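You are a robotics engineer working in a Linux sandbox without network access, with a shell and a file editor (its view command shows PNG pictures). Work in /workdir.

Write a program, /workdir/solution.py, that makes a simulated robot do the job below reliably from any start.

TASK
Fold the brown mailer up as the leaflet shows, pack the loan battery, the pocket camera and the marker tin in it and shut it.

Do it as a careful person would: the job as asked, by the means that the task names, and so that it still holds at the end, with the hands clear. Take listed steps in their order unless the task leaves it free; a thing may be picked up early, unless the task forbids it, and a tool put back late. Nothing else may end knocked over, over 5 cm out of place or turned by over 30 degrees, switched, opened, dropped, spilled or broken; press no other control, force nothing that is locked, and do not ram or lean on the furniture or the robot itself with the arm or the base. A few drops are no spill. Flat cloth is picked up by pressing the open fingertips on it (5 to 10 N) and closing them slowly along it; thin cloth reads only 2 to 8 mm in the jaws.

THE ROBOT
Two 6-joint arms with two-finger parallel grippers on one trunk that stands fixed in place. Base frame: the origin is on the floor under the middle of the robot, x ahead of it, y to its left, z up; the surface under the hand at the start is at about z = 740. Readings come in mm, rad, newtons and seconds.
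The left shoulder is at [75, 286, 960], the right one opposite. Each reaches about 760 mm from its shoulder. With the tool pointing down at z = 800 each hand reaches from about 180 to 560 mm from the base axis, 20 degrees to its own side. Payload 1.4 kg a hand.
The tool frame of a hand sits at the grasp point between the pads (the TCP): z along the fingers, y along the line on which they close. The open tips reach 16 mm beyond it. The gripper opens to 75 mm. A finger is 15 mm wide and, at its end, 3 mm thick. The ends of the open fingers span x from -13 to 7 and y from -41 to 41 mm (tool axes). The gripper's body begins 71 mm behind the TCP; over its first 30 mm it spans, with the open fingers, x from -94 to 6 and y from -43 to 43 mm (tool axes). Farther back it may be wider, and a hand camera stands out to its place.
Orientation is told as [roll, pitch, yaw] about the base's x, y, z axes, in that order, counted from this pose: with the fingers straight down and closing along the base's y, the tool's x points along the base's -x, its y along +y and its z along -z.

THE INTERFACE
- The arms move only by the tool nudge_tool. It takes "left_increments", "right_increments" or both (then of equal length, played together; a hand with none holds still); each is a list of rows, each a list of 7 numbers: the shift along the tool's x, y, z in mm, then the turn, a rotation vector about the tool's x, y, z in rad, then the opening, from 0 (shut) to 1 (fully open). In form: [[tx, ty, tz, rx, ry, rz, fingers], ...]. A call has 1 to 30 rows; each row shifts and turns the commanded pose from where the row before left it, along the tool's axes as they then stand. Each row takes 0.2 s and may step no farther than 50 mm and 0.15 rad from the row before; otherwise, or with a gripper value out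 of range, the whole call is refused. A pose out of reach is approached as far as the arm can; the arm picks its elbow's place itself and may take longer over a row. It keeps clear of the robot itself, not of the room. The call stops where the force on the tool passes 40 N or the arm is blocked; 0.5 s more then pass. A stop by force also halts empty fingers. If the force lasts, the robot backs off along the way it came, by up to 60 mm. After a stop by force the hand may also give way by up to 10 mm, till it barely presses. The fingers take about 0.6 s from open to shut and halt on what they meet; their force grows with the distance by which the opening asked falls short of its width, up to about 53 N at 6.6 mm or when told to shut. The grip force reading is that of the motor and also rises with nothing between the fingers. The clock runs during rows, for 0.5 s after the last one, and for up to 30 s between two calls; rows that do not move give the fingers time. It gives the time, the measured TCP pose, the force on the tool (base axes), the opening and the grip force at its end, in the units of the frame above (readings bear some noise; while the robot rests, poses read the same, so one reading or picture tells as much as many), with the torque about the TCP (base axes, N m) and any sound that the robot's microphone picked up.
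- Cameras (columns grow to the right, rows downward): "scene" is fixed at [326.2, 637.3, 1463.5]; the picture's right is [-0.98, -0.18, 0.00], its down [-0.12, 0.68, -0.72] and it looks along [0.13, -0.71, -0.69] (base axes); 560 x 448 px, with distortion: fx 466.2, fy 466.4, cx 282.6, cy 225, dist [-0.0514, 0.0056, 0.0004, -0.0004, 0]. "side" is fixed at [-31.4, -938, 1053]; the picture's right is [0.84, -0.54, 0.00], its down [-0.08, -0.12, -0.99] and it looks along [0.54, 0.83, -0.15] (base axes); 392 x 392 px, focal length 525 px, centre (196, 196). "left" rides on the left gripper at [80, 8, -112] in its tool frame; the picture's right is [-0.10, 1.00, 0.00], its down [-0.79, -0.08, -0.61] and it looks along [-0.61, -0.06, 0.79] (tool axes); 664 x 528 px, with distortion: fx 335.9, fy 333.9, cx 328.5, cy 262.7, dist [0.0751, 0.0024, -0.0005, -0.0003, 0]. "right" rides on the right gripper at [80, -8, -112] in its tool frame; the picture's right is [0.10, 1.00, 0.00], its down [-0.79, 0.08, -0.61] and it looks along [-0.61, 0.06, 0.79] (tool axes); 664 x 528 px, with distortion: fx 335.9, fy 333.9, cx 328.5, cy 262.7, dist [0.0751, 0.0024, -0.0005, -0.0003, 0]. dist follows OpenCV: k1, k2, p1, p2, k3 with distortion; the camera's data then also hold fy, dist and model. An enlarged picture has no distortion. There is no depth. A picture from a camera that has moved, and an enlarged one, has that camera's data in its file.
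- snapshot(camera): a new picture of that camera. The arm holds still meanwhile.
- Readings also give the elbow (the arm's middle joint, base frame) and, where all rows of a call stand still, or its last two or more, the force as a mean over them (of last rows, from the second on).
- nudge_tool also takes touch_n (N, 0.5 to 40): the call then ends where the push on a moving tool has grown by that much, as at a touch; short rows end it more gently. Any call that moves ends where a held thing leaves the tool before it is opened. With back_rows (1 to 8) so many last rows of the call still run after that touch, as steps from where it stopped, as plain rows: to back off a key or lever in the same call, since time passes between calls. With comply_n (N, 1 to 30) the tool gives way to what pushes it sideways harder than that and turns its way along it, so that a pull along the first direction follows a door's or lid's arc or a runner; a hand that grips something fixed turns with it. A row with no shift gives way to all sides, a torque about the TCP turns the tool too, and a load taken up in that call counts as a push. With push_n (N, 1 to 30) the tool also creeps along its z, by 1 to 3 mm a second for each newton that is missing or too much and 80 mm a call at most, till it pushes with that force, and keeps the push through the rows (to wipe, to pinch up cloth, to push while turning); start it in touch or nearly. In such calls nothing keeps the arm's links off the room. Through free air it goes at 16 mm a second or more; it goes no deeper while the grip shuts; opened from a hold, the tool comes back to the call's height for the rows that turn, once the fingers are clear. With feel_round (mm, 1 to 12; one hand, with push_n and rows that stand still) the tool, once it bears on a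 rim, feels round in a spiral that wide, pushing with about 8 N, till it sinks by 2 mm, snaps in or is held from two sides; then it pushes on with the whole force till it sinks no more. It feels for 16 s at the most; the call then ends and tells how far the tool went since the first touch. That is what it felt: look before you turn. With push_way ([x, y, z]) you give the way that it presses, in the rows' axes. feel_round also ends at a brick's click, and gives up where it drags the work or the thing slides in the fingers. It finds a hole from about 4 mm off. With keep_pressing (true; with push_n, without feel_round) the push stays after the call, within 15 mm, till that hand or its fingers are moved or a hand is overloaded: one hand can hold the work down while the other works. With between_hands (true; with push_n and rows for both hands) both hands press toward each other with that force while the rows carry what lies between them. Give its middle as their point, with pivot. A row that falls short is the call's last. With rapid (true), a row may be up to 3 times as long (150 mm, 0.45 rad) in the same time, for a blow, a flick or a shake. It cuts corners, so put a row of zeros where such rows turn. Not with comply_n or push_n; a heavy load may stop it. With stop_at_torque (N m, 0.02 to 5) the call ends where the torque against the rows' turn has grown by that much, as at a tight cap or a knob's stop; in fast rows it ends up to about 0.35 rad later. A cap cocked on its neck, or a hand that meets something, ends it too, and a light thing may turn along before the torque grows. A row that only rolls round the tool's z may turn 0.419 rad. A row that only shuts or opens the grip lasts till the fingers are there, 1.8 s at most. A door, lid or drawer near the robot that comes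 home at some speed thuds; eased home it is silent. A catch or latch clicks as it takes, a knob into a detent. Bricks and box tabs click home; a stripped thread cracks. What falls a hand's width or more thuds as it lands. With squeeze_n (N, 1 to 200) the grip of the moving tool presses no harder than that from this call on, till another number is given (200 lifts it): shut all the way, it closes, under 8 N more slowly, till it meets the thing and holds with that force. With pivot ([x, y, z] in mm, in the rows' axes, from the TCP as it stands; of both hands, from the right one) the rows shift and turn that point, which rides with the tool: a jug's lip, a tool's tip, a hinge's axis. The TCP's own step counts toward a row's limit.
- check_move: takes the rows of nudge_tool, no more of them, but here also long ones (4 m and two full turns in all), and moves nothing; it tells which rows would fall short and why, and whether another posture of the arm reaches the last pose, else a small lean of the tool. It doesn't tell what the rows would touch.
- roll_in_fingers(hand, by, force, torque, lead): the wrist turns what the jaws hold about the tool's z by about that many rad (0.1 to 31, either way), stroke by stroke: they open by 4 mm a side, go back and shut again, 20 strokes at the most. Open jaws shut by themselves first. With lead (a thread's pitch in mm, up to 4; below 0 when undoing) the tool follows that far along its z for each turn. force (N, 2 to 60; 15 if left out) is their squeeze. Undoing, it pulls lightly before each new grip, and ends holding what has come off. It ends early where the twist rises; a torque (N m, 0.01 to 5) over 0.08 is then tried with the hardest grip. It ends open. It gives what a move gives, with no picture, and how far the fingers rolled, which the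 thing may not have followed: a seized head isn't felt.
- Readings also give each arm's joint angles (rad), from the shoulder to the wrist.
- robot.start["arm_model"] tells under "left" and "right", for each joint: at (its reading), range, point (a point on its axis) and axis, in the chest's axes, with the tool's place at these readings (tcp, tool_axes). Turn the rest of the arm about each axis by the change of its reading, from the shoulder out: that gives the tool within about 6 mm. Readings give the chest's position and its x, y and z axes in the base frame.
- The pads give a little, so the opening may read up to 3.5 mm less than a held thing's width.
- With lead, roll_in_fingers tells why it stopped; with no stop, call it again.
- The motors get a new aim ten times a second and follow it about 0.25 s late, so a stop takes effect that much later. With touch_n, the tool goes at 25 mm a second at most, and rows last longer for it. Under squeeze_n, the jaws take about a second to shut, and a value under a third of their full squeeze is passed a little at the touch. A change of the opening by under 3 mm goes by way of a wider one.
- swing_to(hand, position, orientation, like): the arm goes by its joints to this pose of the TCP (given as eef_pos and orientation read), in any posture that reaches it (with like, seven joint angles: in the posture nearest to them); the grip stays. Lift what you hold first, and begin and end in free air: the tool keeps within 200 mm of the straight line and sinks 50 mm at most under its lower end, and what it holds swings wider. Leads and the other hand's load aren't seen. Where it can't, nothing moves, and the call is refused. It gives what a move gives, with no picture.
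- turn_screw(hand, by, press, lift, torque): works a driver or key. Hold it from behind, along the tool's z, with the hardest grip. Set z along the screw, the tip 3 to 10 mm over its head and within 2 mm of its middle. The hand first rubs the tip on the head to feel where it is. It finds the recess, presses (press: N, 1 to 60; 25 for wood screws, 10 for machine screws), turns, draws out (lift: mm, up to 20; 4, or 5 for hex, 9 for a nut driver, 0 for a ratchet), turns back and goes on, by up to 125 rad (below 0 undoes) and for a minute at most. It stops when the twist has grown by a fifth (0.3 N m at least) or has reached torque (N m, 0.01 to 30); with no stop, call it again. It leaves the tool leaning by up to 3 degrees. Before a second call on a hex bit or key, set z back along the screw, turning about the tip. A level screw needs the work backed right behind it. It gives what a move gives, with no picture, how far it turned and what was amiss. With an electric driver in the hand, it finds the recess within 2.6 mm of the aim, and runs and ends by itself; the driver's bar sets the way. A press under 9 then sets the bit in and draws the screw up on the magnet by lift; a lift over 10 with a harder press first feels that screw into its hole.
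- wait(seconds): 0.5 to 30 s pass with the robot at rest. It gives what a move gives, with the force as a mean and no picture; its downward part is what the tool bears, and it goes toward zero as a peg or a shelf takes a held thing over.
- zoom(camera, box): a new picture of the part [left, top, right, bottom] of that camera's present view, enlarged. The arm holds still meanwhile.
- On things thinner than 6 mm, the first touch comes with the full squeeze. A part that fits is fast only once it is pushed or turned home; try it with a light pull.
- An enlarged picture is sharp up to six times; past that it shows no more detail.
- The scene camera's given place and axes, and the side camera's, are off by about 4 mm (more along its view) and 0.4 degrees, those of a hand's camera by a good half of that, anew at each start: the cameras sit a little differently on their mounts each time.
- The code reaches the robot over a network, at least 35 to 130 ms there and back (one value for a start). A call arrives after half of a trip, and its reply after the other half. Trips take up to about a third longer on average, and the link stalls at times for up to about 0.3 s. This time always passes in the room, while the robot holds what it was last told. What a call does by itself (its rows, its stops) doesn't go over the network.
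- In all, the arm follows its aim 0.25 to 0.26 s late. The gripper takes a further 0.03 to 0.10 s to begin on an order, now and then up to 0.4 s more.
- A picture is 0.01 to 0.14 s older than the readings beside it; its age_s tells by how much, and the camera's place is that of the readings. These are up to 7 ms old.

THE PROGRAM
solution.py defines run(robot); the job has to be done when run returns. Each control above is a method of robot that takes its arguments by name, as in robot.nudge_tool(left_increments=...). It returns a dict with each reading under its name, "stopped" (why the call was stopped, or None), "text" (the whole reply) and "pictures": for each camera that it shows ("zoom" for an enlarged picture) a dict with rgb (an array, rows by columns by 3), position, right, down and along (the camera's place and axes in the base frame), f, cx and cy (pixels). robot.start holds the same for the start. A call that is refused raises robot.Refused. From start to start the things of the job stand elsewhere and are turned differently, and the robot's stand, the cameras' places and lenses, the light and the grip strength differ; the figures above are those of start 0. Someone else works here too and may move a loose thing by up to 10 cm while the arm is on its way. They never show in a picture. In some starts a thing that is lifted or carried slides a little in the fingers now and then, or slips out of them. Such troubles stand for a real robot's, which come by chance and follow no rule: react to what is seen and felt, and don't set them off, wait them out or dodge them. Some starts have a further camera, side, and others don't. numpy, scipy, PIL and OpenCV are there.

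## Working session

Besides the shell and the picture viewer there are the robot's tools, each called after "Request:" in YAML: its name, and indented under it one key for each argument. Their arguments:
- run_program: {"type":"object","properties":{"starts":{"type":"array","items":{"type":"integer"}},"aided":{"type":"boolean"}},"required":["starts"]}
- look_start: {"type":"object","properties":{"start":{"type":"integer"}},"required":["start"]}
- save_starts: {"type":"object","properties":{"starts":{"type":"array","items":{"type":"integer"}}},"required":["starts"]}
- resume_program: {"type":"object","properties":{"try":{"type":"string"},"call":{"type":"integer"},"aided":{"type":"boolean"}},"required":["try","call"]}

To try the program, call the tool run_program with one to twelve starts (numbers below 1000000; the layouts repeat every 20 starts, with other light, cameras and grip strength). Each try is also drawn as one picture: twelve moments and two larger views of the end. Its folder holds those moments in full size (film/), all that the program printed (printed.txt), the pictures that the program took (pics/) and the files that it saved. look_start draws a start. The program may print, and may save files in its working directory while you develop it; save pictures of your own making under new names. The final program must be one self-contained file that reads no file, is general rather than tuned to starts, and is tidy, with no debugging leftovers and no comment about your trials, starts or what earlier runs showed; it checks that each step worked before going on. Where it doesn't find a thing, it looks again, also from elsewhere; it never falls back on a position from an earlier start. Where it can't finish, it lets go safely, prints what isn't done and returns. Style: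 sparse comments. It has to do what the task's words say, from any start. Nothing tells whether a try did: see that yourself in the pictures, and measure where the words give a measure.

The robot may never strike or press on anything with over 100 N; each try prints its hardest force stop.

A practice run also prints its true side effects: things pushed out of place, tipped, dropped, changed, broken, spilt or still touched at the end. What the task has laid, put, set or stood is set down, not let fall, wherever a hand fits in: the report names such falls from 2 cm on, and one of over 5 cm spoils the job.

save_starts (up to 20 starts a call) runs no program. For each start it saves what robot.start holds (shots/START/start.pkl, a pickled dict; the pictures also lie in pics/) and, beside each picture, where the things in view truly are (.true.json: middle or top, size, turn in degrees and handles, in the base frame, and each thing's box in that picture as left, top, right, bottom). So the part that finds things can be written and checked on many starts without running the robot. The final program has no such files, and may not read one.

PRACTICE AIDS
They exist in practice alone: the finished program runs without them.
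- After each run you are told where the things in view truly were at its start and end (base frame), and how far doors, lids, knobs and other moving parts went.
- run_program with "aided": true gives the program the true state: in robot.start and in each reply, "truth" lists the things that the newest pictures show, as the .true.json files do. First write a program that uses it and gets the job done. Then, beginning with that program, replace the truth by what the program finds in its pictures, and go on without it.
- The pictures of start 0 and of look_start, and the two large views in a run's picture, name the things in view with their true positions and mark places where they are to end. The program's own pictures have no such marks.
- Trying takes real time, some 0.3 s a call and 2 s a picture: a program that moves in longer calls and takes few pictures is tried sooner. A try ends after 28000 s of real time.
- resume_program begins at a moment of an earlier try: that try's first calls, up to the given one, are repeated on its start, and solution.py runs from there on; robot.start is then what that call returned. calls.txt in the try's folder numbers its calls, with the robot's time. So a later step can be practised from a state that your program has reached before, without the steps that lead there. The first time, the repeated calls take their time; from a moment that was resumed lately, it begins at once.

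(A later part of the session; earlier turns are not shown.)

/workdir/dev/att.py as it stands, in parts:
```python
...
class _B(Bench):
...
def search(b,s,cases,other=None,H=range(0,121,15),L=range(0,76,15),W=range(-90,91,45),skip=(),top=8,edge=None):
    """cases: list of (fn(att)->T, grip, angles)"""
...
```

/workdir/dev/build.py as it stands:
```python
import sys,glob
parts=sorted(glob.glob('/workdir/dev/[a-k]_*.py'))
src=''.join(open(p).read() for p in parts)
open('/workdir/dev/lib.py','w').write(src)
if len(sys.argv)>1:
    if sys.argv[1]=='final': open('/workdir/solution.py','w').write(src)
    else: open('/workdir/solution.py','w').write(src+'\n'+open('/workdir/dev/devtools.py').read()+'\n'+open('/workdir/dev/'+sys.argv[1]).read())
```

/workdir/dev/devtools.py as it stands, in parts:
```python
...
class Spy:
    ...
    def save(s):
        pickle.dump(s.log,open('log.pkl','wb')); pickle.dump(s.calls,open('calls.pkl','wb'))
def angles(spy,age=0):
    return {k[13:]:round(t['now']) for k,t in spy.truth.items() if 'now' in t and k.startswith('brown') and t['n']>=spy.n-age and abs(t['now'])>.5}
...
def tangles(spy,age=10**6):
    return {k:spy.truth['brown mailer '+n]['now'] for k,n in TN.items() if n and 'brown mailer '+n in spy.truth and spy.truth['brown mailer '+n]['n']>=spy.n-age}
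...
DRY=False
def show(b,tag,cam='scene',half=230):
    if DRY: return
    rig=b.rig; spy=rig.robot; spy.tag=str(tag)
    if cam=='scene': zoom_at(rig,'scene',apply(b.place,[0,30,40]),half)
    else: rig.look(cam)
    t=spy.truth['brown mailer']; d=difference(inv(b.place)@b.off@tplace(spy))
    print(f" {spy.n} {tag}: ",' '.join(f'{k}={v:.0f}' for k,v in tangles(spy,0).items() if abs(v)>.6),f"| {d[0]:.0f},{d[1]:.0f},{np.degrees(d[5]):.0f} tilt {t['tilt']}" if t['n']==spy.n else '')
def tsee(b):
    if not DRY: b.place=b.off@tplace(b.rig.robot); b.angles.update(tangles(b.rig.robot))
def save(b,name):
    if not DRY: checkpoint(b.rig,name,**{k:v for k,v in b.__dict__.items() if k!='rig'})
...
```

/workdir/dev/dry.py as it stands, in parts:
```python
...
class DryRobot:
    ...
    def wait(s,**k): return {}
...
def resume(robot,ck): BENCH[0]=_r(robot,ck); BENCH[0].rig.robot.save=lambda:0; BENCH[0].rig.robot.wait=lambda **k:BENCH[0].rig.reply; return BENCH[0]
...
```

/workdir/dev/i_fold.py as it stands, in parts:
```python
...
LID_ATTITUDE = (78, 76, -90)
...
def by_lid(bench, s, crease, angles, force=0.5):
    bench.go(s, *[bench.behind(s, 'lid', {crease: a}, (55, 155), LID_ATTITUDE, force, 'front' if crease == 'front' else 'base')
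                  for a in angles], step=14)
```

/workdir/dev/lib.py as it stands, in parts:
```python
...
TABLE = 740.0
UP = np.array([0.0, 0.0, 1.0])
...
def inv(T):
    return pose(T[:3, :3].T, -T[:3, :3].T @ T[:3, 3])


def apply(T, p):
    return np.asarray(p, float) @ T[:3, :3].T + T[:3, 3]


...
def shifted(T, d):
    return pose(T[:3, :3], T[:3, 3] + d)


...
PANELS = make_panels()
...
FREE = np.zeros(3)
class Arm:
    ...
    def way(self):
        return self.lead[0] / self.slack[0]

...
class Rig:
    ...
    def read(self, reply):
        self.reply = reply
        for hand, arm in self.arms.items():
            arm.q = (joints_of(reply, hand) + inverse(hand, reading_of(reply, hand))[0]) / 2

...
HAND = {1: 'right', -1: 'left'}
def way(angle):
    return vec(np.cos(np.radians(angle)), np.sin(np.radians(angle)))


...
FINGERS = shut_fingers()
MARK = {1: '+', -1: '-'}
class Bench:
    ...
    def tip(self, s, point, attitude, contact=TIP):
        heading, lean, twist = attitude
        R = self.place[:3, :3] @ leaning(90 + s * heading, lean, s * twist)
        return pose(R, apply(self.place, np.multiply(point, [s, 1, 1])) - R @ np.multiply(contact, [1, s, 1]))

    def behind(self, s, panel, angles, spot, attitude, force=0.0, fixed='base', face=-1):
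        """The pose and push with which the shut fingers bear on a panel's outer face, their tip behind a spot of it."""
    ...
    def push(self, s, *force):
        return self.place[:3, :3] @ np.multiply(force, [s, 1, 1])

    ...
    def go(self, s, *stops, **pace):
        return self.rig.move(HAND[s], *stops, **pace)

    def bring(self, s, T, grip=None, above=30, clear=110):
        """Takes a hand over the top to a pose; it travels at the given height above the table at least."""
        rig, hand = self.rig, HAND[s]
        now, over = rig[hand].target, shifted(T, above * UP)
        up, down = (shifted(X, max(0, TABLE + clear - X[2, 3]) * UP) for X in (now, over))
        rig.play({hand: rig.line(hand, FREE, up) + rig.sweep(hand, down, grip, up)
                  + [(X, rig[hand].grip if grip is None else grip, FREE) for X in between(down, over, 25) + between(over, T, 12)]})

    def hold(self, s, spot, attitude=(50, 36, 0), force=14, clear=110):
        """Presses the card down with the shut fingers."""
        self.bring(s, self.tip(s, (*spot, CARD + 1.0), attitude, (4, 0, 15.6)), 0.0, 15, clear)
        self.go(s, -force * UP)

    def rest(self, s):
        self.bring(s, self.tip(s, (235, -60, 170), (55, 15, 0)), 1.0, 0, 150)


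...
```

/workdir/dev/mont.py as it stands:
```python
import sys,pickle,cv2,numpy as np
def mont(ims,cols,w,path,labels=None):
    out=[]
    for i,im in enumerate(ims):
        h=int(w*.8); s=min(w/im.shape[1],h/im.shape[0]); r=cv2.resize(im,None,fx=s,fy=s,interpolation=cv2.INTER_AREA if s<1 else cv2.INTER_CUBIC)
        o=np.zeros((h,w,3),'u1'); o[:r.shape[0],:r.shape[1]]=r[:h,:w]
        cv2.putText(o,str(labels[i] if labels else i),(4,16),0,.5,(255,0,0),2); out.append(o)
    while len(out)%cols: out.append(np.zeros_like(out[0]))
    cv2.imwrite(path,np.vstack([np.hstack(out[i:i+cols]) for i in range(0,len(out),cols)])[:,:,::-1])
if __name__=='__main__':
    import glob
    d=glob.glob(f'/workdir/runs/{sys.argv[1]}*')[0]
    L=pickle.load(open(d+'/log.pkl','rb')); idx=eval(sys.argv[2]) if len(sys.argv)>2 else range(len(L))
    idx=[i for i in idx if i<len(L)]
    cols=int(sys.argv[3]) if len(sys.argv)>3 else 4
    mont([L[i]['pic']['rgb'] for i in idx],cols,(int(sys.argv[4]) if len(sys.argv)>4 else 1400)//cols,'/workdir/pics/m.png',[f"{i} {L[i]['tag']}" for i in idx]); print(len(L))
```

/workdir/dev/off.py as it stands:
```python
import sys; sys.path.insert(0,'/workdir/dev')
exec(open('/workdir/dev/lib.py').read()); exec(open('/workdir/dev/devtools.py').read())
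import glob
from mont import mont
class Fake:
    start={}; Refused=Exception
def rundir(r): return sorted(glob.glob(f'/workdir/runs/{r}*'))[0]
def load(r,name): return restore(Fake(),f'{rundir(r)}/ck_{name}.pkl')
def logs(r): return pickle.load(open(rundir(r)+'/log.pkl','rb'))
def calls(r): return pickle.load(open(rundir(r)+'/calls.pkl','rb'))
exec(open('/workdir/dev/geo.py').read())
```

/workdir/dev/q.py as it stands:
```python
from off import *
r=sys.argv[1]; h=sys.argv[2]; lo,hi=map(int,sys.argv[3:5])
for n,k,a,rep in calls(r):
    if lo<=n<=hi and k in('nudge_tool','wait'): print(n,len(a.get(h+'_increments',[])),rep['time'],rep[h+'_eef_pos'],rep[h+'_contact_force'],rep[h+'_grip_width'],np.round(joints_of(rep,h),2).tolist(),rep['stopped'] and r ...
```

```bash
cd /workdir/dev; python3 mont.py 029 "range(1,9)" 4 1600; python3 q.py 029 right 121 130;  python3 q.py 029 left 121 130
```

```text
9
121 18 241.2 [357.2, -239.3, 925.3] [-1.3, -0.4, 0.8] 74.8 [0.19, 0.16, 1.85, 1.04, 1.35, -0.88] None
122 14 244.7 [283.4, -61.3, 748.4] [-1.5, -0.3, 0.9] 17.1 [0.92, 0.42, 2.58, -0.42, 1.58, -0.78] None
123 4 246.1 [297.9, -57.7, 746.3] [-1.1, 0.1, 1.2] 0.0 [0.88, 0.45, 2.52, -0.39, 1.54, -0.82] None
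125 6 247.9 [307.7, -57.8, 766.8] [-1.8, 0.1, -1.1] 0.0 [0.83, 0.38, 2.46, -0.22, 1.5, -0.85] None
127 12 250.9 [362.1, -67.4, 745.8] [-3.5, -2.6, 3.6] 0.0 [0.7, 0.55, 2.26, -0.13, 1.47, -0.95] None
129 0 259.6 [362.5, -67.1, 746.1] [-2.9, -3.0, 0.8] 0.0 [0.7, 0.55, 2.26, -0.13, 1.47, -0.95] None
130 12 262.6 [327.3, -54.9, 781.7] [1.7, 0.6, -0.9] 0.0 [0.8, 0.35, 2.42, -0.2, 1.51, -0.87] None
121 0 241.2 [371.0, 153.1, 755.5] [-1.6, 1.4, 17.2] 0.0 [0.2, 0.49, 2.47, -0.42, 1.12, 0.21] None
122 0 244.7 [371.1, 153.1, 755.5] [-1.8, 1.5, 17.9] 0.0 [0.2, 0.5, 2.47, -0.42, 1.12, 0.21] None
123 0 246.1 [371.1, 153.1, 755.5] [-2.0, 0.5, 17.1] 0.0 [0.2, 0.5, 2.47, -0.42, 1.12, 0.21] None
125 0 247.9 [371.6, 152.9, 755.5] [-0.2, 1.2, 14.5] 0.0 [0.2, 0.5, 2.47, -0.43, 1.12, 0.21] None
127 0 250.9 [376.4, 154.3, 755.2] [-0.8, 0.3, 14.9] 0.0 [0.2, 0.5, 2.47, -0.44, 1.13, 0.21] None
129 0 259.6 [376.4, 154.3, 755.2] [-0.8, 0.6, 16.0] 0.0 [0.2, 0.5, 2.47, -0.44, 1.13, 0.21] None
130 0 262.6 [376.4, 154.3, 755.2] [-0.7, 0.3, 15.7] 0.0 [0.2, 0.5, 2.47, -0.44, 1.13, 0.21] None
```

View /workdir/pics/m.png

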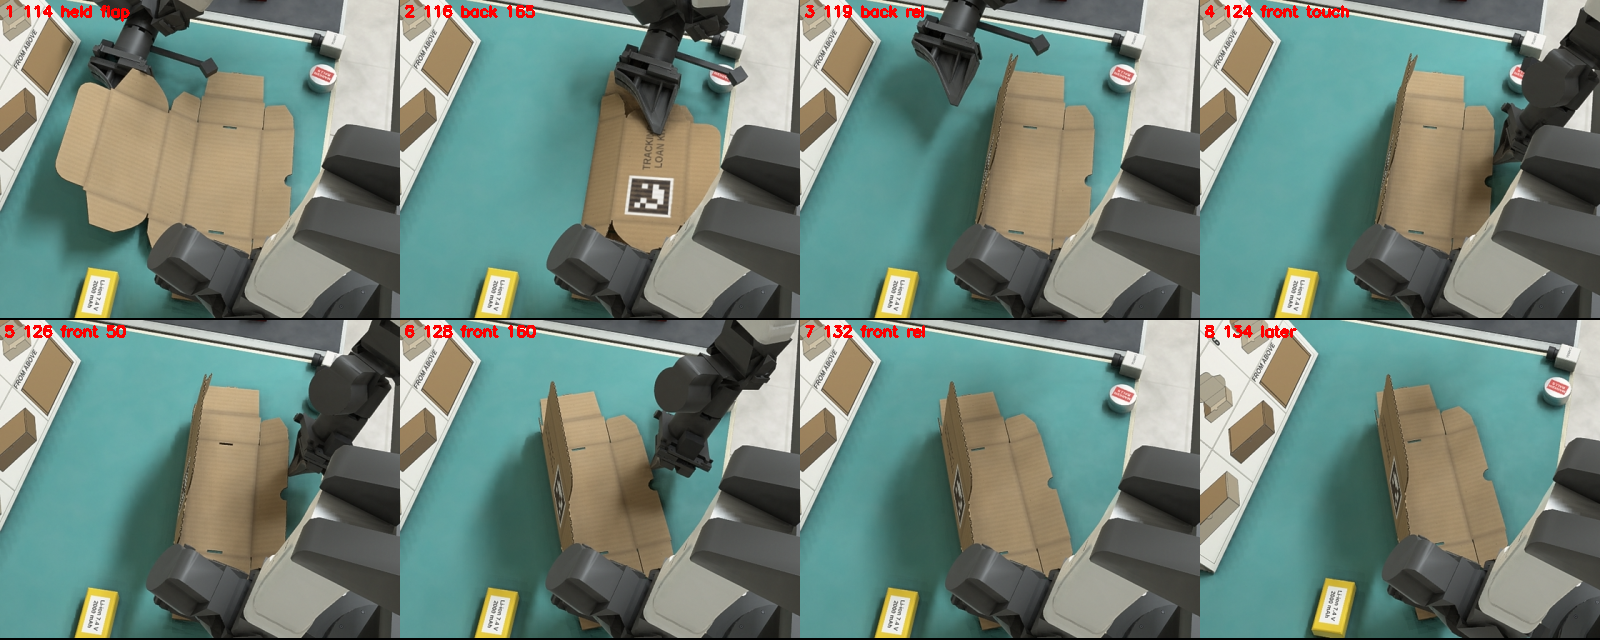

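```bash
cd /workdir/dev; cat > s1.py <<'EOF'
exec(open('att.py').read())
b=_B()
A={'top-':20,'back':88,'lid':13,'front':15,'wing+':18}
print('holder')
oth=(b.tip(1,(40,-40,25),(45,38,45)),0)
for spot in((-15,12),(10,12)):
  search(b,-1,[(lambda att:b.tip(-1,(*spot,2.6),att,(4,0,15.6)),0,dict(A,front=f)) for f in(15,90,120,160)],oth,H=range(30,91,15),L=(25,35,45,55),skip=('base',),top=5)
print('ears')
A['front']=88
def ear(s,which,a,r,z):
    sg=1 if which=='back' else -1
    return (93.4+r*way(a)[0],sg*(50.2-r*way(a)[1]),z)
for which in('front','back'):
  for angs in ((0,45),(45,90),(90,120),(120,155)):
    print(which,angs)
    search(b,1,[(lambda att,a=a:b.behind(1,which+' ear+',dict(A,**{which+' ear+':a}),(128,(1 if which=='back' else -1)*64),att)[0],0,dict(A,**{which+' ear+':a})) for a in angs],None,H=range(0,151,15),L=(0,15,30,45,60),skip=(which+' ear+',),top=4)
EOF
time python3 s1.py
```

```text
holder
(45, 55, -90) 0 arms=-0(cam/finger) l:lid=1(finger) l:wing-=2(body) tips [[12, 15, 3], [12, 15, 3], [12, 15, 3]]
(45, 45, 0) -1 l:lid=-1(finger) l:front ear-=0(cam) arms=1(body/finger) tips [[17, 14, 5], [17, 14, 5], [17, 14, 5]]
(60, 35, 0) -1 l:lid=-1(body) l:tuck=-0(j5) arms=9(body/finger) tips [[18, 14, 5], [18, 14, 5], [18, 14, 5]]
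(45, 35, 0) -1 l:lid=-1(finger) l:tuck=-0(j5) arms=1(body/finger) tips [[17, 14, 5], [17, 14, 5], [17, 14, 5]]
(30, 45, -45) -1 l:lid=-1(finger) arms=0(body/finger) l:tuck=6(body) tips [[14, 15, 5], [14, 15, 5], [14, 15, 5]]
(90, 45, 45) 0 l:tuck=-0(j5) l:lid=-0(body) l:wing-=2(stick) tips [[-8, 9, 5], [-8, 9, 5], [-8, 9, 5]]
(45, 55, 90) 0 arms=-0(body/finger) l:front=5(body) l:shelf=9(j4) tips [[-7, 9, 3], [-7, 9, 3], [-7, 9, 3]]
(45, 55, -90) 0 l:front ear-=-0(body) l:front=-0(body) l:wing-=1(finger) tips [[-13, 15, 3], [-13, 15, 3], [-13, 15, 3]]
(45, 45, 0) -1 l:lid=-1(finger) l:front ear-=1(cam) l:tuck=6(body) tips [[-8, 14, 5], [-8, 14, 5], [-8, 14, 5]]
(90, 35, 45) -1 l:tuck=-1(j5) l:lid=-0(body) l:wing-=-0(stick) tips [[-8, 9, 4], [-8, 9, 4], [-8, 9, 4]]
ears
front (0, 45)
(30, 15, -90) 23 r:inner+=23(tip) r:wing+=27(body) r:front=28(tip) tips [[128, -62, 13], [121, -31, 15]]
(90, 45, -90) 23 r:inner+=23(tip) r:wing+=27(finger) r:table=33(finger) tips [[128, -83, 13], [124, -34, 14]]
(15, 15, -90) 22 r:inner+=22(tip) r:front=26(tip) r:reach=29() tips [[128, -58, 14], [122, -31, 14]]
(60, 45, 0) 22 r:table=22(cam) r:inner+=23(tip) r:wing+=24(body) tips [[128, -61, 13], [123, -32, 14]]
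front (45, 90)
(60, 45, -90) 21 r:inner+=21(tip) r:front=26(tip) r:wing+=28(finger) tips [[121, -30, 15], [99, -17, 15]]
(45, 45, -90) 21 r:inner+=21(tip) r:front=22(tip) r:shelf=27(cam) tips [[120, -29, 15], [100, -17, 15]]
(45, 30, -90) 19 r:wing+=19(body) r:front=23(tip) r:inner+=25(tip) tips [[120, -29, 15], [100, -17, 15]]
(75, 60, -90) 18 r:inner+=18(tip) r:table=21(body) r:top+=22(finger) tips [[121, -30, 15], [97, -17, 15]]
front (90, 120)
(75, 60, -90) 19 r:inner+=19(body) r:wing+=21(finger) r:table=21(body) tips [[97, -17, 15], [81, -19, 15]]
(60, 60, -90) 16 r:front=16(tip) r:top+=21(finger) r:table=21(body) tips [[98, -17, 15], [82, -18, 15]]
(60, 45, -90) 16 r:wing+=16(finger) r:front=17(finger) r:top+=29(finger) tips [[99, -17, 15], [82, -18, 15]]
(45, 45, -90) 9 r:front=9(finger) r:inner+=29(finger) r:table=36(finger) tips [[100, -17, 15], [82, -18, 15]]
front (120, 155)
(75, 60, -90) 6 r:front=6(finger) r:wing+=9(body) r:inner+=19(body) tips [[81, -19, 15], [65, -31, 15]]
(60, 30, 45) 5 r:front=5(finger) r:wing+=17(body) r:tuck=18(j5) tips [[100, -8, 15], [72, -16, 15]]
(75, 30, 45) 4 r:tuck=4(j5) r:front=6(finger) r:wing+=10(body) tips [[96, -10, 15], [73, -13, 15]]
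(75, 45, 45) 4 r:front=4(finger) r:wing+=17(body) r:table=34(finger) tips [[91, -13, 15], [75, -10, 15]]
back (0, 45)
(75, 45, -90) 22 r:inner+=22(tip) r:wing+=23(body) r:table=34(finger) tips [[128, 62, 13], [123, 32, 14]]
(105, 45, -90) 22 r:inner+=22(tip) r:wing+=23(body) r:back=27(tip) tips [[128, 59, 14], [122, 31, 15]]
(90, 45, -90) 22 r:inner+=22(tip) r:wing+=23(body) r:back=30(tip) tips [[128, 59, 14], [122, 31, 14]]
(60, 45, -90) 21 r:inner+=21(tip) r:wing+=23(body) r:table=34(finger) tips [[128, 66, 13], [123, 32, 14]]
back (45, 90)
(45, 45, -90) 18 r:front ear+=18(finger) r:inner+=20(tip) r:wing+=21(body) tips [[123, 32, 14], [100, 17, 15]]
(75, 60, -90) 17 r:inner+=17(tip) r:table=21(body) r:top+=22(finger) tips [[123, 32, 14], [97, 17, 15]]
(90, 60, -90) 17 r:back=17(tip) r:inner+=19(body) r:wing+=20(finger) tips [[122, 31, 14], [95, 17, 15]]
(60, 60, -90) 16 r:inner+=16(tip) r:table=21(body) r:top+=21(finger) tips [[123, 32, 14], [98, 17, 15]]
back (90, 120)
(60, 60, -90) 16 r:wing+=16(body) r:back=17(tip) r:inner+=19(body) tips [[98, 17, 15], [78, 21, 15]]
(0, 30, 90) 11 r:front=11(finger) r:tuck=12(j5) r:front ear+=13(finger) tips [[124, 17, 15], [91, 13, 15]]
(75, 60, -90) 11 r:wing+=11(body) r:back=11(tip) r:inner+=19(body) tips [[97, 17, 15], [79, 20, 15]]
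(45, 45, 45) 9 r:front ear+=9(body) r:front=13(finger) r:wing+=18(body) tips [[104, 17, 15], [81, 18, 15]]
back (120, 155)
(45, 45, 45) 6 r:wing+=6(body) r:front ear+=6(body) r:front=11(body) tips [[81, 18, 15], [64, 33, 14]]
(15, 30, 90) 4 r:front=4(finger) r:tuck=9(j5) r:lid=11(body) tips [[86, 16, 15], [64, 33, 14]]
(45, 30, 90) 2 r:front=2(finger) r:tuck=3(j5) r:lid=8(body) tips [[80, 19, 15], [64, 33, 14]]
(45, 60, -90) 2 r:front ear+=2(body) r:wing+=8(body) r:back=9(tip) tips [[79, 20, 15], [64, 33, 14]]
real	0m17.660s
user	0m17.600s
sys	0m0.131s
```

```bash
cd /workdir/dev; cat > s1.py <<'EOF'
exec(open('att.py').read())
b=_B()
A={'top-':20,'back':32,'front':15,'wing+':18}
print('holder')
oth=(b.tip(1,(45,-40,25),(45,38,45)),0)
search(b,-1,[(lambda att:b.tip(-1,(15,22,2.6),att,(4,0,15.6)),0,dict(A,front=f)) for f in(15,60,90,120,160)],oth,H=range(45,121,15),L=(15,25,35,45,55),skip=('base',),top=8)
A.update(back=88,front=88)
for k in('front ear+','front ear-','back ear+','back ear-'): A[k]=85
print('base holder')
search(b,-1,[(lambda att:b.tip(-1,(10,-5,2.6),att,(4,0,15.6)),0,A)],None,H=range(30,121,15),L=(25,35,45,55),skip=('base',),top=8)
EOF
time python3 s1.py
```

```text
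holder
(120, 35, -45) 21 l:back=21(tip) l:front=22(tip) l:lid=27(body) tips [[-12, 23, 4], [-12, 23, 4], [-12, 23, 4]]
(120, 25, -45) 21 l:front=21(tip) l:back=21(tip) l:table=31(finger) tips [[-11, 23, 4], [-11, 23, 4], [-11, 23, 4]]
(120, 15, -45) 19 l:front=19(tip) l:back=21(tip) l:table=34(finger) tips [[-11, 23, 3], [-11, 23, 3], [-11, 23, 3]]
(105, 35, -45) 19 l:back=19(tip) l:front=20(tip) l:table=28(finger) tips [[-12, 24, 4], [-12, 24, 4], [-12, 24, 4]]
(105, 25, -45) 19 l:back=19(tip) l:front=19(tip) l:table=31(finger) tips [[-12, 24, 4], [-12, 24, 4], [-12, 24, 4]]
(105, 15, -45) 18 l:front=18(tip) l:back=19(tip) l:table=34(finger) tips [[-12, 24, 3], [-12, 24, 3], [-12, 24, 3]]
(90, 35, -45) 18 l:front=18(tip) l:back=18(tip) l:front ear-=20(cam) tips [[-13, 25, 4], [-13, 25, 4], [-13, 25, 4]]
(90, 25, -45) 18 l:back=18(tip) l:front=18(tip) l:table=31(finger) tips [[-12, 25, 4], [-12, 25, 4], [-12, 25, 4]]
base holder
(60, 35, 0) 7 l:lid=7(body) l:front=8(finger) l:tuck=15(j5) tips [[-7, -3, 5]]
(60, 25, 45) 7 l:front=7(finger) l:table=31(finger) tips [[-6, -6, 4]]
(45, 25, 45) 6 l:front=6(finger) l:table=31(finger) tips [[-6, -5, 4]]
(45, 35, 0) 4 l:front=4(finger) l:lid=8(body) l:tuck=17(body) tips [[-8, -3, 5]]
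(30, 25, -90) 4 l:front=4(finger) l:wing-=8(body) l:front ear-=8(finger) tips [[-13, -3, 3]]
(30, 35, 0) 4 l:front=4(finger) l:lid=12(body) l:tuck=22(body) tips [[-8, -2, 5]]
(30, 35, -45) 4 l:front=4(body) l:lid=11(finger) l:wing-=19(finger) tips [[-11, -2, 4]]
(75, 45, 0) 4 l:tuck=4(j5) l:front=4(finger) l:inner-=5(cam) tips [[-7, -4, 5]]
real	0m5.375s
user	0m5.362s
sys	0m0.080s
```

```bash
cd /workdir/dev; cat >> i_fold.py <<'EOF'


def swing(bench, s, panel, spot, keys, force=0.0, step=8):
    """Follows a panel round its crease with the shut fingers. Keys are (angle, heading, lean, twist)."""
    keys = np.array(keys, float)
    stops = []
    for a, b in zip(keys, keys[1:]):
        for angle, *attitude in np.linspace(a, b, int(np.ceil(abs(b - a).max() / 8)) + 1)[1:]:
            stops.append(bench.behind(s, panel + (MARK[s] if panel + '+' in PANELS else ''),
                                      {**bench.angles, panel + (MARK[s] if panel + '+' in PANELS else ''): angle}, spot, attitude, force))
    return bench.go(s, *stops, step=step)


EAR_KEYS = {'front': ((-18, 80, 48, -90), (60, 70, 52, -90), (110, 75, 57, -90), (148, 80, 60, -90)),
            'back': ((-18, 95, 48, -90), (45, 75, 50, -90), (100, 58, 57, -90), (148, 50, 58, -90))}


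def fold_ear(bench, s, wall):
    panel, keys = wall + ' ear', EAR_KEYS[wall]
    spot = (127, 66 if wall == 'back' else -66)
    first = bench.behind(s, panel + MARK[s], {**bench.angles, panel + MARK[s]: keys[0][0]}, spot, keys[0][1:])[0]
    bench.bring(s, shifted(first, bench.push(s, 45, 0, 8)), 0.0, 20, 70)
    bench.go(s, first, step=12)
    swing(bench, s, panel, spot, keys, 0.4)
    show(bench, panel + ' over')
    bench.rig.robot.wait(seconds=8)
    swing(bench, s, panel, spot, (keys[3], keys[2], (80, *keys[2][1:])))
    bench.angles[panel + MARK[s]] = 85
    bench.go(s, shifted(bench.rig[HAND[s]].target, bench.push(s, 55, 0, 25)))
    show(bench, panel + ' done')
EOF
cat > x7.py <<'EOF'
def run(robot):
    b=resume(robot,'028:held'); rig=b.rig; spy=rig.robot
    def lid(angles,f): b.go(1,*[b.behind(1,'lid',{'back':a},(55,138),LID_ATTITUDE,f) for a in angles],step=12)
    try:
        by_lid(b,1,'back',range(35,76,5)); spy.wait(seconds=2); by_lid(b,1,'back',range(65,24,-10),0);  b.angles={'top-':22,'front':15,'back':30}
        b.go(1,shifted(rig['right'].target,b.push(1,120,0,5))); b.rest(1)
        b.go(-1,FREE,shifted(rig['left'].target,30*UP)); b.hold(-1,(15,22),(100,25,-45),clear=30); show(b,'held'); tsee(b)
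        A=(45,38,45)
        def at(a,r): return b.tip(1,(35,-51-r*way(a)[0],r*way(a)[1]),A)
        b.bring(1,at(6,64),0.0,20)
        b.go(1,at(8,46),at(20,45),at(35,44),at(50,42),step=6); show(b,'front 50')
        swing(b,1,'front',(35,-90),((50,*A),(158,*A)),1.2); show(b,'front 158'); spy.wait(seconds=8)
        swing(b,1,'front',(35,-92),((158,*A),(70,*A)),0,14); b.angles['front']=90; b.rest(1); show(b,'front rel'); tsee(b); save(b,'front')
        b.go(-1,FREE,shifted(rig['left'].target,60*UP)); b.hold(-1,(135,0),(55,42,-45),clear=65); show(b,'held flap'); tsee(b)
        T=b.behind(1,'lid',{'back':24},(55,138),LID_ATTITUDE)[0]; T=shifted(T,max(0,TABLE+33-T[2,3])*UP)
        b.bring(1,shifted(T,b.push(1,95,0,0)),0.0,20); b.go(1,T,step=14); b.angles['back']=0
        lid(range(35,158,5),.9); show(b,'back over'); spy.wait(seconds=10)
        lid(range(145,70,-10),0); b.angles['back']=88
        b.go(1,shifted(rig['right'].target,b.push(1,120,0,0))); show(b,'back rel'); tsee(b); save(b,'walls')
        fold_ear(b,1,'front'); fold_ear(b,1,'back'); save(b,'ears')
    finally: spy.save()
EOF
python3 build.py x7.py; python3 dry.py x7.py 6
```

```text
1 by_lid 10 r:table=1(body@9)
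2  5 r:table=2(body@0) r:wing+=-1(finger@0) r:reach=5(@4)
3 bring<rest 20 r:reach=5(@0) r:table=6(body@0)
16  7 r:wing+=-1(finger@6) r:lid=-0(finger@6)
17 lid 25 r:front ear+=2(finger@24)
22 swing<fold_ear 26 r:front ear+=4(finger@25) r:wing+=6(body@25)
27 swing<fold_ear 21 r:back ear+=4(finger@20) r:front ear+=1(finger@20)
28 swing<fold_ear 9 r:front ear+=2(finger@0) r:back ear+=6(finger@0)
30 calls 82.80000000000001 s
```

Request:
resume_program:
  try: "028_start7"
  call: 106
  aided: true

```text
start 7: the program ran to its end; ended at 321 s after 48 calls; force stops 2, the hardest at 40 N; side effects: none; picture: runs/030_start7/film.png
truly, at the start (base frame, mm): brown mailer middle [395.0, -2.0, 741.0], turned -111.0 degrees; loan battery middle [515.0, 233.0, 753.0], turned 94.0 degrees; brown mailer inside top [398.0, -3.0, 742.0], turned -111.0 degrees; pocket camera middle [550.0, -244.0, 754.0], turned 24.0 degrees; marker tin middle [474.0, -214.0, 752.0], turned -76.0 degrees; marker block middle [359.0, -495.0, 752.0], turned 82.0 degrees; brown mailer front wall middle [323.0, 26.0, 741.0], turned to 0.0 degrees (shut 90.0, open 0.0); brown mailer left front ear middle [366.0, 133.0, 741.0], turned to -0.0 degrees (shut 90.0, open 0.0); marker block middle [359.0, -595.0, 752.0], turned 6.0 degrees; brown mailer right front ear middle [283.0, -82.0, 741.0], turned to -0.0 degrees (shut 90.0, open 0.0); marker block middle [414.0, -395.0, 752.0], turned 96.0 degrees; brown mailer left outer wall middle [439.0, 112.0, 741.0], turned to -0.0 degrees (shut 90.0, open 0.0); brown mailer left wall top middle [449.0, 138.0, 741.0], turned to -0.0 degrees (shut 90.0, open 0.0); brown mailer left inner wall middle [459.0, 164.0, 741.0],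 turned to 0.0 degrees (shut 90.0, open 0.0); marker block middle [359.0, -695.0, 752.0], turned -6.0 degrees; brown mailer right outer wall middle [350.0, -115.0, 741.0], turned to -0.0 degrees (shut 90.0, open 0.0)
truly, at the end (base frame, mm): brown mailer middle [419.0, 87.0, 741.0], turned -73.0 degrees; loan battery middle [515.0, 233.0, 753.0], turned 94.0 degrees; brown mailer inside top [422.0, 89.0, 742.0], turned -73.0 degrees; pocket camera middle [270.0, -287.0, 754.0], turned 81.0 degrees; marker tin middle [271.0, -206.0, 752.0], turned -16.0 degrees; brown mailer right inner wall middle [472.0, -82.0, 741.0], turned to 0.1 degrees (shut 90.0, open 0.0); brown mailer left outer wall middle [382.0, 204.0, 741.0], turned to 0.4 degrees (shut 90.0, open 0.0); brown mailer right wall top middle [463.0, -56.0, 741.0], turned to -0.1 degrees (shut 90.0, open 0.0); brown mailer left front ear middle [313.0, 175.0, 748.0], turned to 1.2 degrees (shut 90.0, open 0.0); brown mailer right outer wall middle [455.0, -29.0, 741.0], turned to 0.0 degrees (shut 90.0, open 0.0); brown mailer left wall top middle [374.0, 231.0, 742.0], turned to 19.6 degrees (shut 90.0, open 0.0); brown mailer right back ear middle [523.0, -1.0, 752.0], turned to -1.4 degrees (shut 90.0, open 0.0); brown mailer front wall middle [346.0, 65.0, 748.0], turned to 14.9 degrees (shut 90.0, open 0.0); brown mailer left back ear middle [453.0, 219.0, 752.0], turned to 1.3 degrees (shut 90.0, open 0.0); brown mailer left inner wall middle [366.0, 255.0, 752.0], turned to 0.8 degrees (shut 90.0, open 0.0); brown mailer back wall middle [489.0, 110.0, 753.0], turned to 26.9 degrees (shut 90.0, open 0.0)
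truly, parts that move: brown mailer front wall turns from 90 (shut) to 0 (open) degrees: 0 at the start, 0 to 27.2 on the way, 14.9 at the end; brown mailer left front ear turns from 90 (shut) to 0 (open) degrees: -0 at the start, -0 to 1.9 on the way, 1.2 at the end; brown mailer right front ear turns from 90 (shut) to 0 (open) degrees: -0 at the start, -0 to 17 on the way, 3.2 at the end; brown mailer left outer wall turns from 90 (shut) to 0 (open) degrees: -0 at the start, -0.1 to 2.9 on the way, 0.4 at the end; brown mailer left wall top turns from 90 (shut) to 0 (open) degrees: -0 at the start, -0 to 19.9 on the way, 19.6 at the end; brown mailer left inner wall turns from 90 (shut) to 0 (open) degrees: 0 at the start, 0 to 0.9 on the way, 0.8 at the end; brown mailer right outer wall turns from 90 (shut) to 0 (open) degrees: -0 at the start, -0 to 0.7 on the way, 0 at the end; brown mailer right lid wing turns from 90 (shut) to 0 (open) degrees: 37.7 at the start, 18 to 37.7 on the way, 18 at the end
 115 held:  front=15 back=31 front ear-=1 top-=20 inner-=1 | 0,1,1 tilt 0
 118 front 50:  front=27 back=31 front ear+=1 front ear-=1 top-=20 | 0,0,0 tilt 0
 120 front 158:  front=8 back=29 front ear+=1 front ear-=1 top-=20 | -2,23,9 tilt 0
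 124 front rel:  front=15 back=29 front ear-=1 top-=20 inner-=1 | -2,23,10 tilt 0
CK front 124 t 242.4
 128 held flap:  front=15 back=29 front ear+=1 front ear-=1 top-=20 inner-=1 | 1,-0,0 tilt 0
 132 back over:  front=15 front ear+=1 back ear+=-2 front ear-=1 top-=20 inner-=1 | -2,11,4 tilt 0
 136 back rel:  back ear+=-1 wing+=18 front ear-=1 top-=20 inner-=1 | -2,11,4 tilt 0
CK walls 136 t 278.3
stopped: stopped in row 12 (right hand): the force on the tool passed its limit at 40 N (the readings are from after the stop); the commanded pose is now the measured one
stopped: stopped in row 6 (right hand): the force on the tool passed its limit at 40 N (the readings are from after the stop); the commanded pose is now the measured one
 141 front ear over:  front=15 back=27 front ear+=13 front ear-=1 back ear-=1 outer-=1 top-=20 inner-=1 | -61,19,-1 tilt 1
 145 front ear done:  front=15 back=27 front ear+=3 front ear-=1 back ear-=1 outer-=1 top-=20 inner-=1 | -61,20,-1 tilt 0
stopped: stopped in row 6 (right hand): the arm was blocked (hand on something outside); the commanded pose is now the measured one
 150 back ear over:  front=15 back=27 back ear+=-1 front ear-=1 back ear-=1 top-=20 inner-=1 | -69,16,-3 tilt 0
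stopped: stopped in row 4 (right hand): the arm was blocked (hand on something outside); the commanded pose is now the measured one
stopped: stopped in row 1 (right hand): the arm was blocked (hand on something outside); the commanded pose is now the measured one
 154 back ear done:  front=15 back=27 back ear+=-1 front ear-=1 back ear-=1 top-=20 inner-=1 | -69,16,-3 tilt 0
CK ears 154 t 321.3
```

```bash
cd /workdir/dev; python3 mont.py 030 "range(12)" 4 1600
```

```text
11
```

View /workdir/pics/m.png

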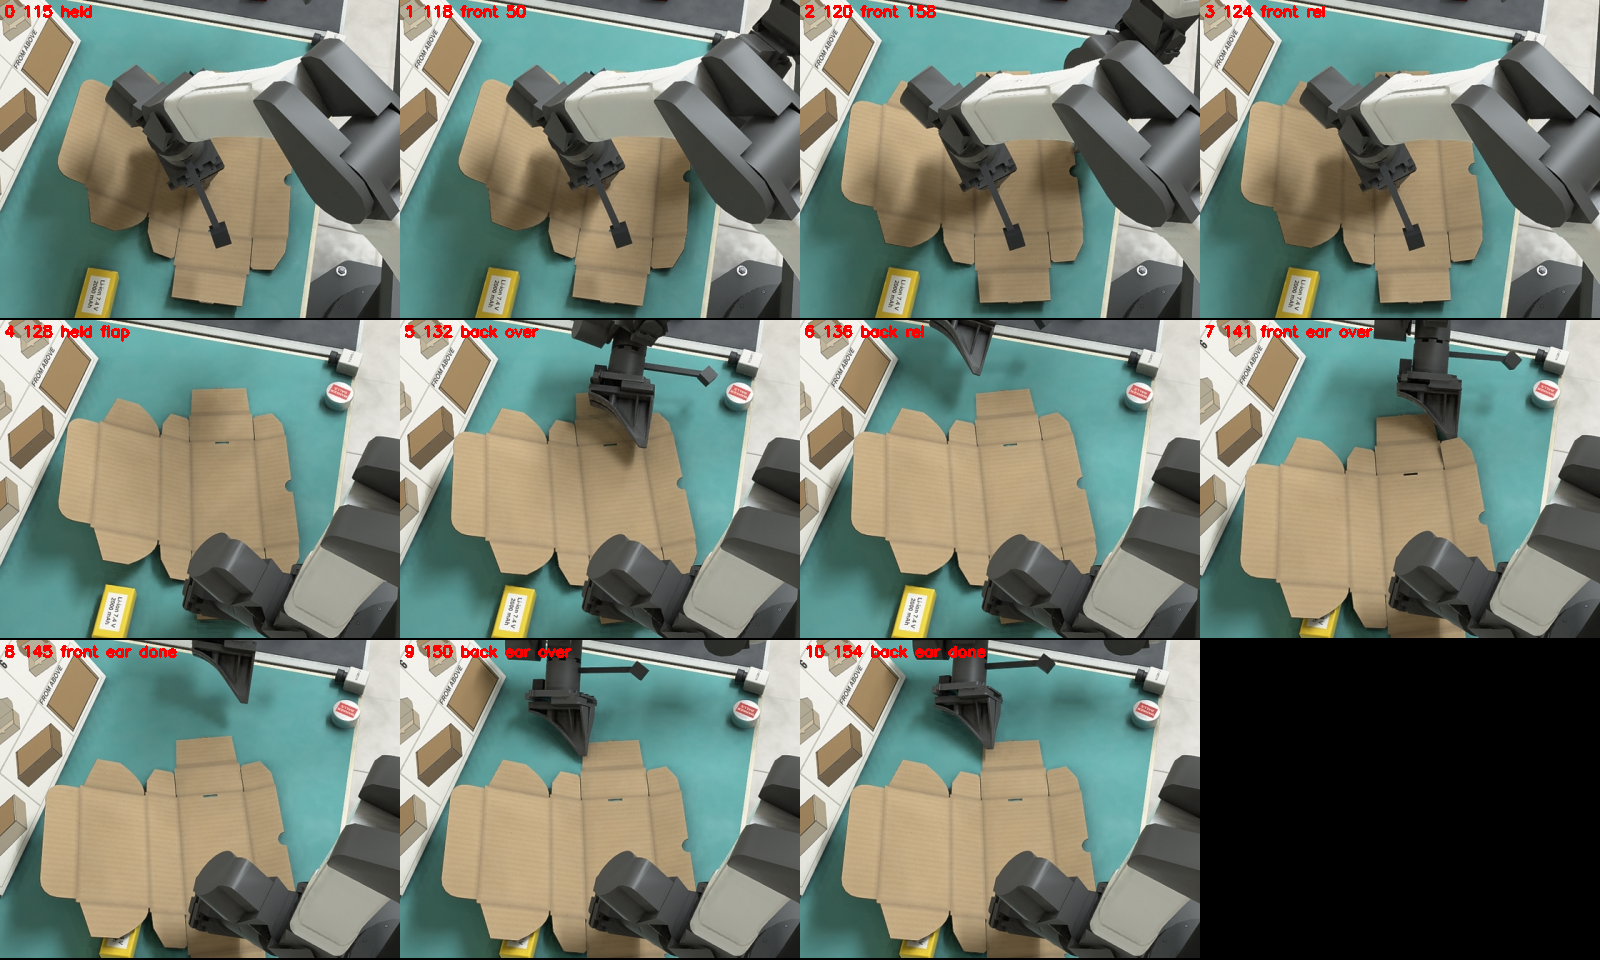

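```bash
cd /workdir/dev; cat >> devtools.py <<'EOF'
def need(b,**lims):
    if DRY: return
    a=tangles(b.rig.robot)
    for k,(lo,hi) in lims.items():
        k=k.replace('_',' ').replace('P','+').replace('M','-')
        if not lo<=a[k]<=hi: raise SystemExit(f'NEED {k}={a[k]}')
EOF
cat >> i_fold.py <<'EOF'


def carry_front(bench, s, u, start, attitude=(45, 38, 45)):
    """Takes the front wall up by its edge, then over by its face."""
    T = bench.tip(s, (u, 0, 0), attitude)
    points = apply(inv(bench.place) @ T, FINGERS)
    rise = min(17.0, 51.7 * way(start)[1] - 6)
    ahead = points[abs(points[:, 2] - rise) < 2, 1].max()

    def at(angle, radius, press=0.0, lift=0.0):
        out, up = way(angle)
        return (bench.tip(s, (u, -51 - radius * out - ahead, radius * up - rise), attitude),
                bench.push(s, 0, press * out + lift * up, lift * out - press * up))
    bench.bring(s, at(start - 2, 68)[0], 0.0, 20)
    bench.go(s, at(start, 51.7, 1.2, 0.2), *[at(a, 51.7, 0.8, 1.2) for a in np.arange(start + 8, 71, 8)], step=6)
    show(bench, 'front edge')
    swing(bench, s, 'front', (u, -103 + rise), ((70, *attitude), (160, *attitude)), 1.6)
    show(bench, 'front over')
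    bench.rig.robot.wait(seconds=8)
    swing(bench, s, 'front', (u, -92), ((160, *attitude), (70, *attitude)), 0, 14)
EOF
cat > x7.py <<'EOF'
def run(robot):
    b=resume(robot,'028:propped'); rig=b.rig; spy=rig.robot
    def lid(angles,f): b.go(1,*[b.behind(1,'lid',{'back':a},(55,np.interp(a,(60,110),(158,136))),LID_ATTITUDE,f) for a in angles],step=12)
    try:
        b.hold(-1,(-10,-80)); show(b,'held front'); tsee(b); b.angles={'top-':22}
        by_lid(b,1,'front',range(18,83,4)); show(b,'front 82'); spy.wait(seconds=4)
        by_lid(b,1,'front',range(75,14,-5),0); show(b,'front down')
        b.go(-1,FREE,shifted(rig['left'].target,45*UP)); show(b,'front free'); tsee(b); b.angles={'top-':22,'front':33}
        b.hold(-1,(-10,30),(80,25,-45),clear=50); show(b,'held base'); tsee(b); b.angles={'top-':22,'front':33}; save(b,'held')
        lid(range(35,76,5),.5); spy.wait(seconds=2); lid(range(65,24,-10),0)
        b.go(-1,FREE,shifted(rig['left'].target,35*UP)); b.hold(-1,(135,0),(55,42,-45),clear=45); show(b,'held flap'); tsee(b); b.angles={'top-':22,'front':33}
        lid(range(35,161,5),.9); show(b,'back over'); spy.wait(seconds=10)
        lid(range(145,70,-10),0); b.angles['back']=88
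        b.go(1,shifted(rig['right'].target,b.push(1,120,0,0))); b.rest(1); show(b,'back rel'); tsee(b); need(b,back=(75,100)); save(b,'back')
        carry_front(b,1,-55,b.angles['front']); b.angles['front']=90; b.rest(1); show(b,'front rel'); tsee(b); need(b,front=(75,105)); save(b,'walls')
        fold_ear(b,1,'front'); fold_ear(b,1,'back'); save(b,'ears')
    finally: spy.save()
EOF
python3 build.py x7.py; python3 dry.py x7.py 5
```

```text
8 lid 10 r:table=2(body@9)
21 bring<fold_ear 16 r:shelf=0(cam@14)
22 fold_ear 4 r:shelf=0(cam@0)
23 swing<fold_ear 26 r:shelf=3(cam@0) r:front ear+=4(finger@25)
28 swing<fold_ear 21 r:front ear+=1(finger@20) r:back ear+=4(finger@20)
29 swing<fold_ear 9 r:front ear+=2(finger@0)
31 calls 94.60000000000001 s
```

```bash
cd /workdir/dev; sed -i "s/((-18, 80, 48, -90), (60, 70, 52, -90)/((-18, 70, 42, -30), (60, 70, 52, -80)/" i_fold.py; python3 build.py x7.py; python3 dry.py x7.py 8
```

```text
8 lid 10 r:table=2(body@9)
23 swing<fold_ear 23 r:front ear+=4(finger@22) r:wing+=6(body@22)
24 swing<fold_ear 9 r:front ear+=6(finger@0)
28 swing<fold_ear 21 r:back ear+=4(finger@20) r:front ear+=1(finger@20)
29 swing<fold_ear 9 r:front ear+=2(finger@0) r:back ear+=6(finger@0)
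31 calls 92.80000000000001 s
```

Request:
resume_program:
  try: "028_start7"
  call: 95
  aided: true

```text
start 7: the program ran to its end; ended at 316 s after 53 calls; force stops 0; side effects: kit box left side is still touched; picture: runs/031_start7/film.png
truly, at the start (base frame, mm): brown mailer middle [395.0, -2.0, 741.0], turned -111.0 degrees; loan battery middle [515.0, 233.0, 753.0], turned 94.0 degrees; brown mailer inside top [398.0, -3.0, 742.0], turned -111.0 degrees; pocket camera middle [550.0, -244.0, 754.0], turned 24.0 degrees; marker tin middle [474.0, -214.0, 752.0], turned -76.0 degrees; marker block middle [359.0, -495.0, 752.0], turned 82.0 degrees; brown mailer front wall middle [323.0, 26.0, 741.0], turned to 0.0 degrees (shut 90.0, open 0.0); brown mailer left front ear middle [366.0, 133.0, 741.0], turned to -0.0 degrees (shut 90.0, open 0.0); marker block middle [359.0, -595.0, 752.0], turned 6.0 degrees; brown mailer right front ear middle [283.0, -82.0, 741.0], turned to -0.0 degrees (shut 90.0, open 0.0); marker block middle [414.0, -395.0, 752.0], turned 96.0 degrees; brown mailer left outer wall middle [439.0, 112.0, 741.0], turned to -0.0 degrees (shut 90.0, open 0.0); brown mailer left wall top middle [449.0, 138.0, 741.0], turned to -0.0 degrees (shut 90.0, open 0.0); brown mailer left inner wall middle [459.0, 164.0, 741.0], turned to 0.0 degrees (shut 90.0, open 0.0); marker block middle [359.0, -695.0, 752.0], turned -6.0 degrees; brown mailer right outer wall middle [350.0, -115.0, 741.0], turned to -0.0 degrees (shut 90.0, open 0.0)
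truly, at the end (base frame, mm): brown mailer middle [378.0, 18.0, 741.0], turned -92.0 degrees; loan battery middle [515.0, 233.0, 753.0], turned 94.0 degrees; brown mailer inside top [382.0, 18.0, 742.0], turned -92.0 degrees; pocket camera middle [270.0, -287.0, 754.0], turned 81.0 degrees; marker tin middle [271.0, -206.0, 752.0], turned -16.0 degrees; brown mailer left outer wall middle [381.0, 140.0, 741.0], turned to -0.1 degrees (shut 90.0, open 0.0); brown mailer left wall top middle [382.0, 168.0, 742.0], turned to 19.9 degrees (shut 90.0, open 0.0); brown mailer left inner wall middle [382.0, 194.0, 752.0], turned to 0.9 degrees (shut 90.0, open 0.0); brown mailer right inner wall middle [373.0, -159.0, 742.0], turned to 0.4 degrees (shut 90.0, open 0.0); brown mailer right wall top middle [373.0, -132.0, 741.0], turned to 1.2 degrees (shut 90.0, open 0.0); brown mailer left front ear middle [324.0, 135.0, 765.0], turned to -1.1 degrees (shut 90.0, open 0.0); brown mailer left back ear middle [436.0, 132.0, 765.0], turned to -1.2 degrees (shut 90.0, open 0.0); brown mailer right outer wall middle [374.0, -104.0, 741.0], turned to -0.0 degrees (shut 90.0, open 0.0); brown mailer right back ear middle [408.0, -80.0, 768.0], turned to 79.7 degrees (shut 90.0, open 0.0); brown mailer right front ear middle [340.0, -75.0, 770.0], turned to 87.4 degrees (shut 90.0, open 0.0); brown mailer right lid wing middle [431.0, -89.0, 844.0], turned to 19.3 degrees (shut 90.0, open 0.0)
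truly, parts that move: brown mailer front wall turns from 90 (shut) to 0 (open) degrees: 0 at the start, 0 to 143.3 on the way, 77.4 at the end; brown mailer left front ear turns from 90 (shut) to 0 (open) degrees: -0 at the start, -6.4 to 3.7 on the way, -1.1 at the end; brown mailer right front ear turns from 90 (shut) to 0 (open) degrees: -0 at the start, -6.4 to 147.3 on the way, 87.4 at the end; brown mailer left outer wall turns from 90 (shut) to 0 (open) degrees: -0 at the start, -0.1 to 6 on the way, -0.1 at the end; brown mailer left wall top turns from 90 (shut) to 0 (open) degrees: -0 at the start, -0 to 37.1 on the way, 19.9 at the end; brown mailer left inner wall turns from 90 (shut) to 0 (open) degrees: 0 at the start, -0.2 to 8.7 on the way, 0.9 at the end; brown mailer right outer wall turns from 90 (shut) to 0 (open) degrees: -0 at the start, -7 to 0.4 on the way, -0 at the end; brown mailer left back ear turns from 90 (shut) to 0 (open) degrees: 0.1 at the start, -12.1 to 0.1 on the way, -1.2 at the end
 98 held front:  front=12 back=4 front ear+=1 outer+=-2 wing+=10 front ear-=1 outer-=1 | -4,12,2 tilt 18
 101 front 82:  front=77 back=7 lid=3 front ear+=1 outer+=-1 wing+=17 front ear-=1 | -3,-38,3 tilt 79
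 104 front down:  front=26 front ear+=1 top+=-1 wing+=16 front ear-=1 | -4,-2,3 tilt 26
 106 front free:  front=33 front ear+=1 top+=-1 wing+=18 front ear-=1 outer-=1 | -5,-2,1 tilt 14
 109 held base:  front=34 back=22 lid=6 front ear+=1 wing+=38 | -4,2,3 tilt 0
CK held 109 t 207.3
 116 held flap:  back=27 lid=2 wing+=21 front ear-=1 outer-=1 top-=20 inner-=1 | -8,-11,-4 tilt 1
 118 back over:  lid=17 front ear+=1 back ear+=-5 wing+=19 front ear-=1 back ear-=-7 top-=20 inner-=1 | 0,-4,-2 tilt 0
 123 back rel:  front=34 back=87 lid=4 wing+=19 front ear-=1 back ear-=-1 top-=20 inner-=1 | 0,-4,-2 tilt 0
CK back 123 t 247.6
 126 front edge:  front=63 back=87 lid=4 front ear+=1 front ear-=1 back ear-=-1 top-=20 inner-=1 | 0,0,0 tilt 0
 128 front over:  front=142 back=87 lid=4 front ear+=-3 front ear-=-5 back ear-=-1 top-=20 inner-=1 | 0,0,0 tilt 0
 132 front rel:  front=85 back=87 lid=4 front ear+=-1 wing+=19 front ear-=-1 back ear-=-1 top-=20 inner-=1 | 0,0,0 tilt 0
CK walls 132 t 273.1
 136 front ear over:  front=77 front ear+=147 back ear+=-1 top+=1 front ear-=-1 back ear-=-1 top-=20 inner-=1 | -0,1,0 tilt 0
 140 front ear done:  front ear+=87 back ear+=-1 top+=1 front ear-=-1 back ear-=-1 top-=20 inner-=1 | -0,1,0 tilt 0
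 144 back ear over:  back=82 front ear+=87 back ear+=135 top+=1 wing+=19 front ear-=-1 back ear-=-1 top-=20 inner-=1 | -0,1,0 tilt 0
 148 back ear done:  front ear+=87 back ear+=80 top+=1 wing+=19 front ear-=-1 back ear-=-1 top-=20 inner-=1 | -0,1,0 tilt 0
CK ears 148 t 315.4
```

```bash
cd /workdir/dev; python3 mont.py 031 "range(16)" 4 1400
```

```text
15
```

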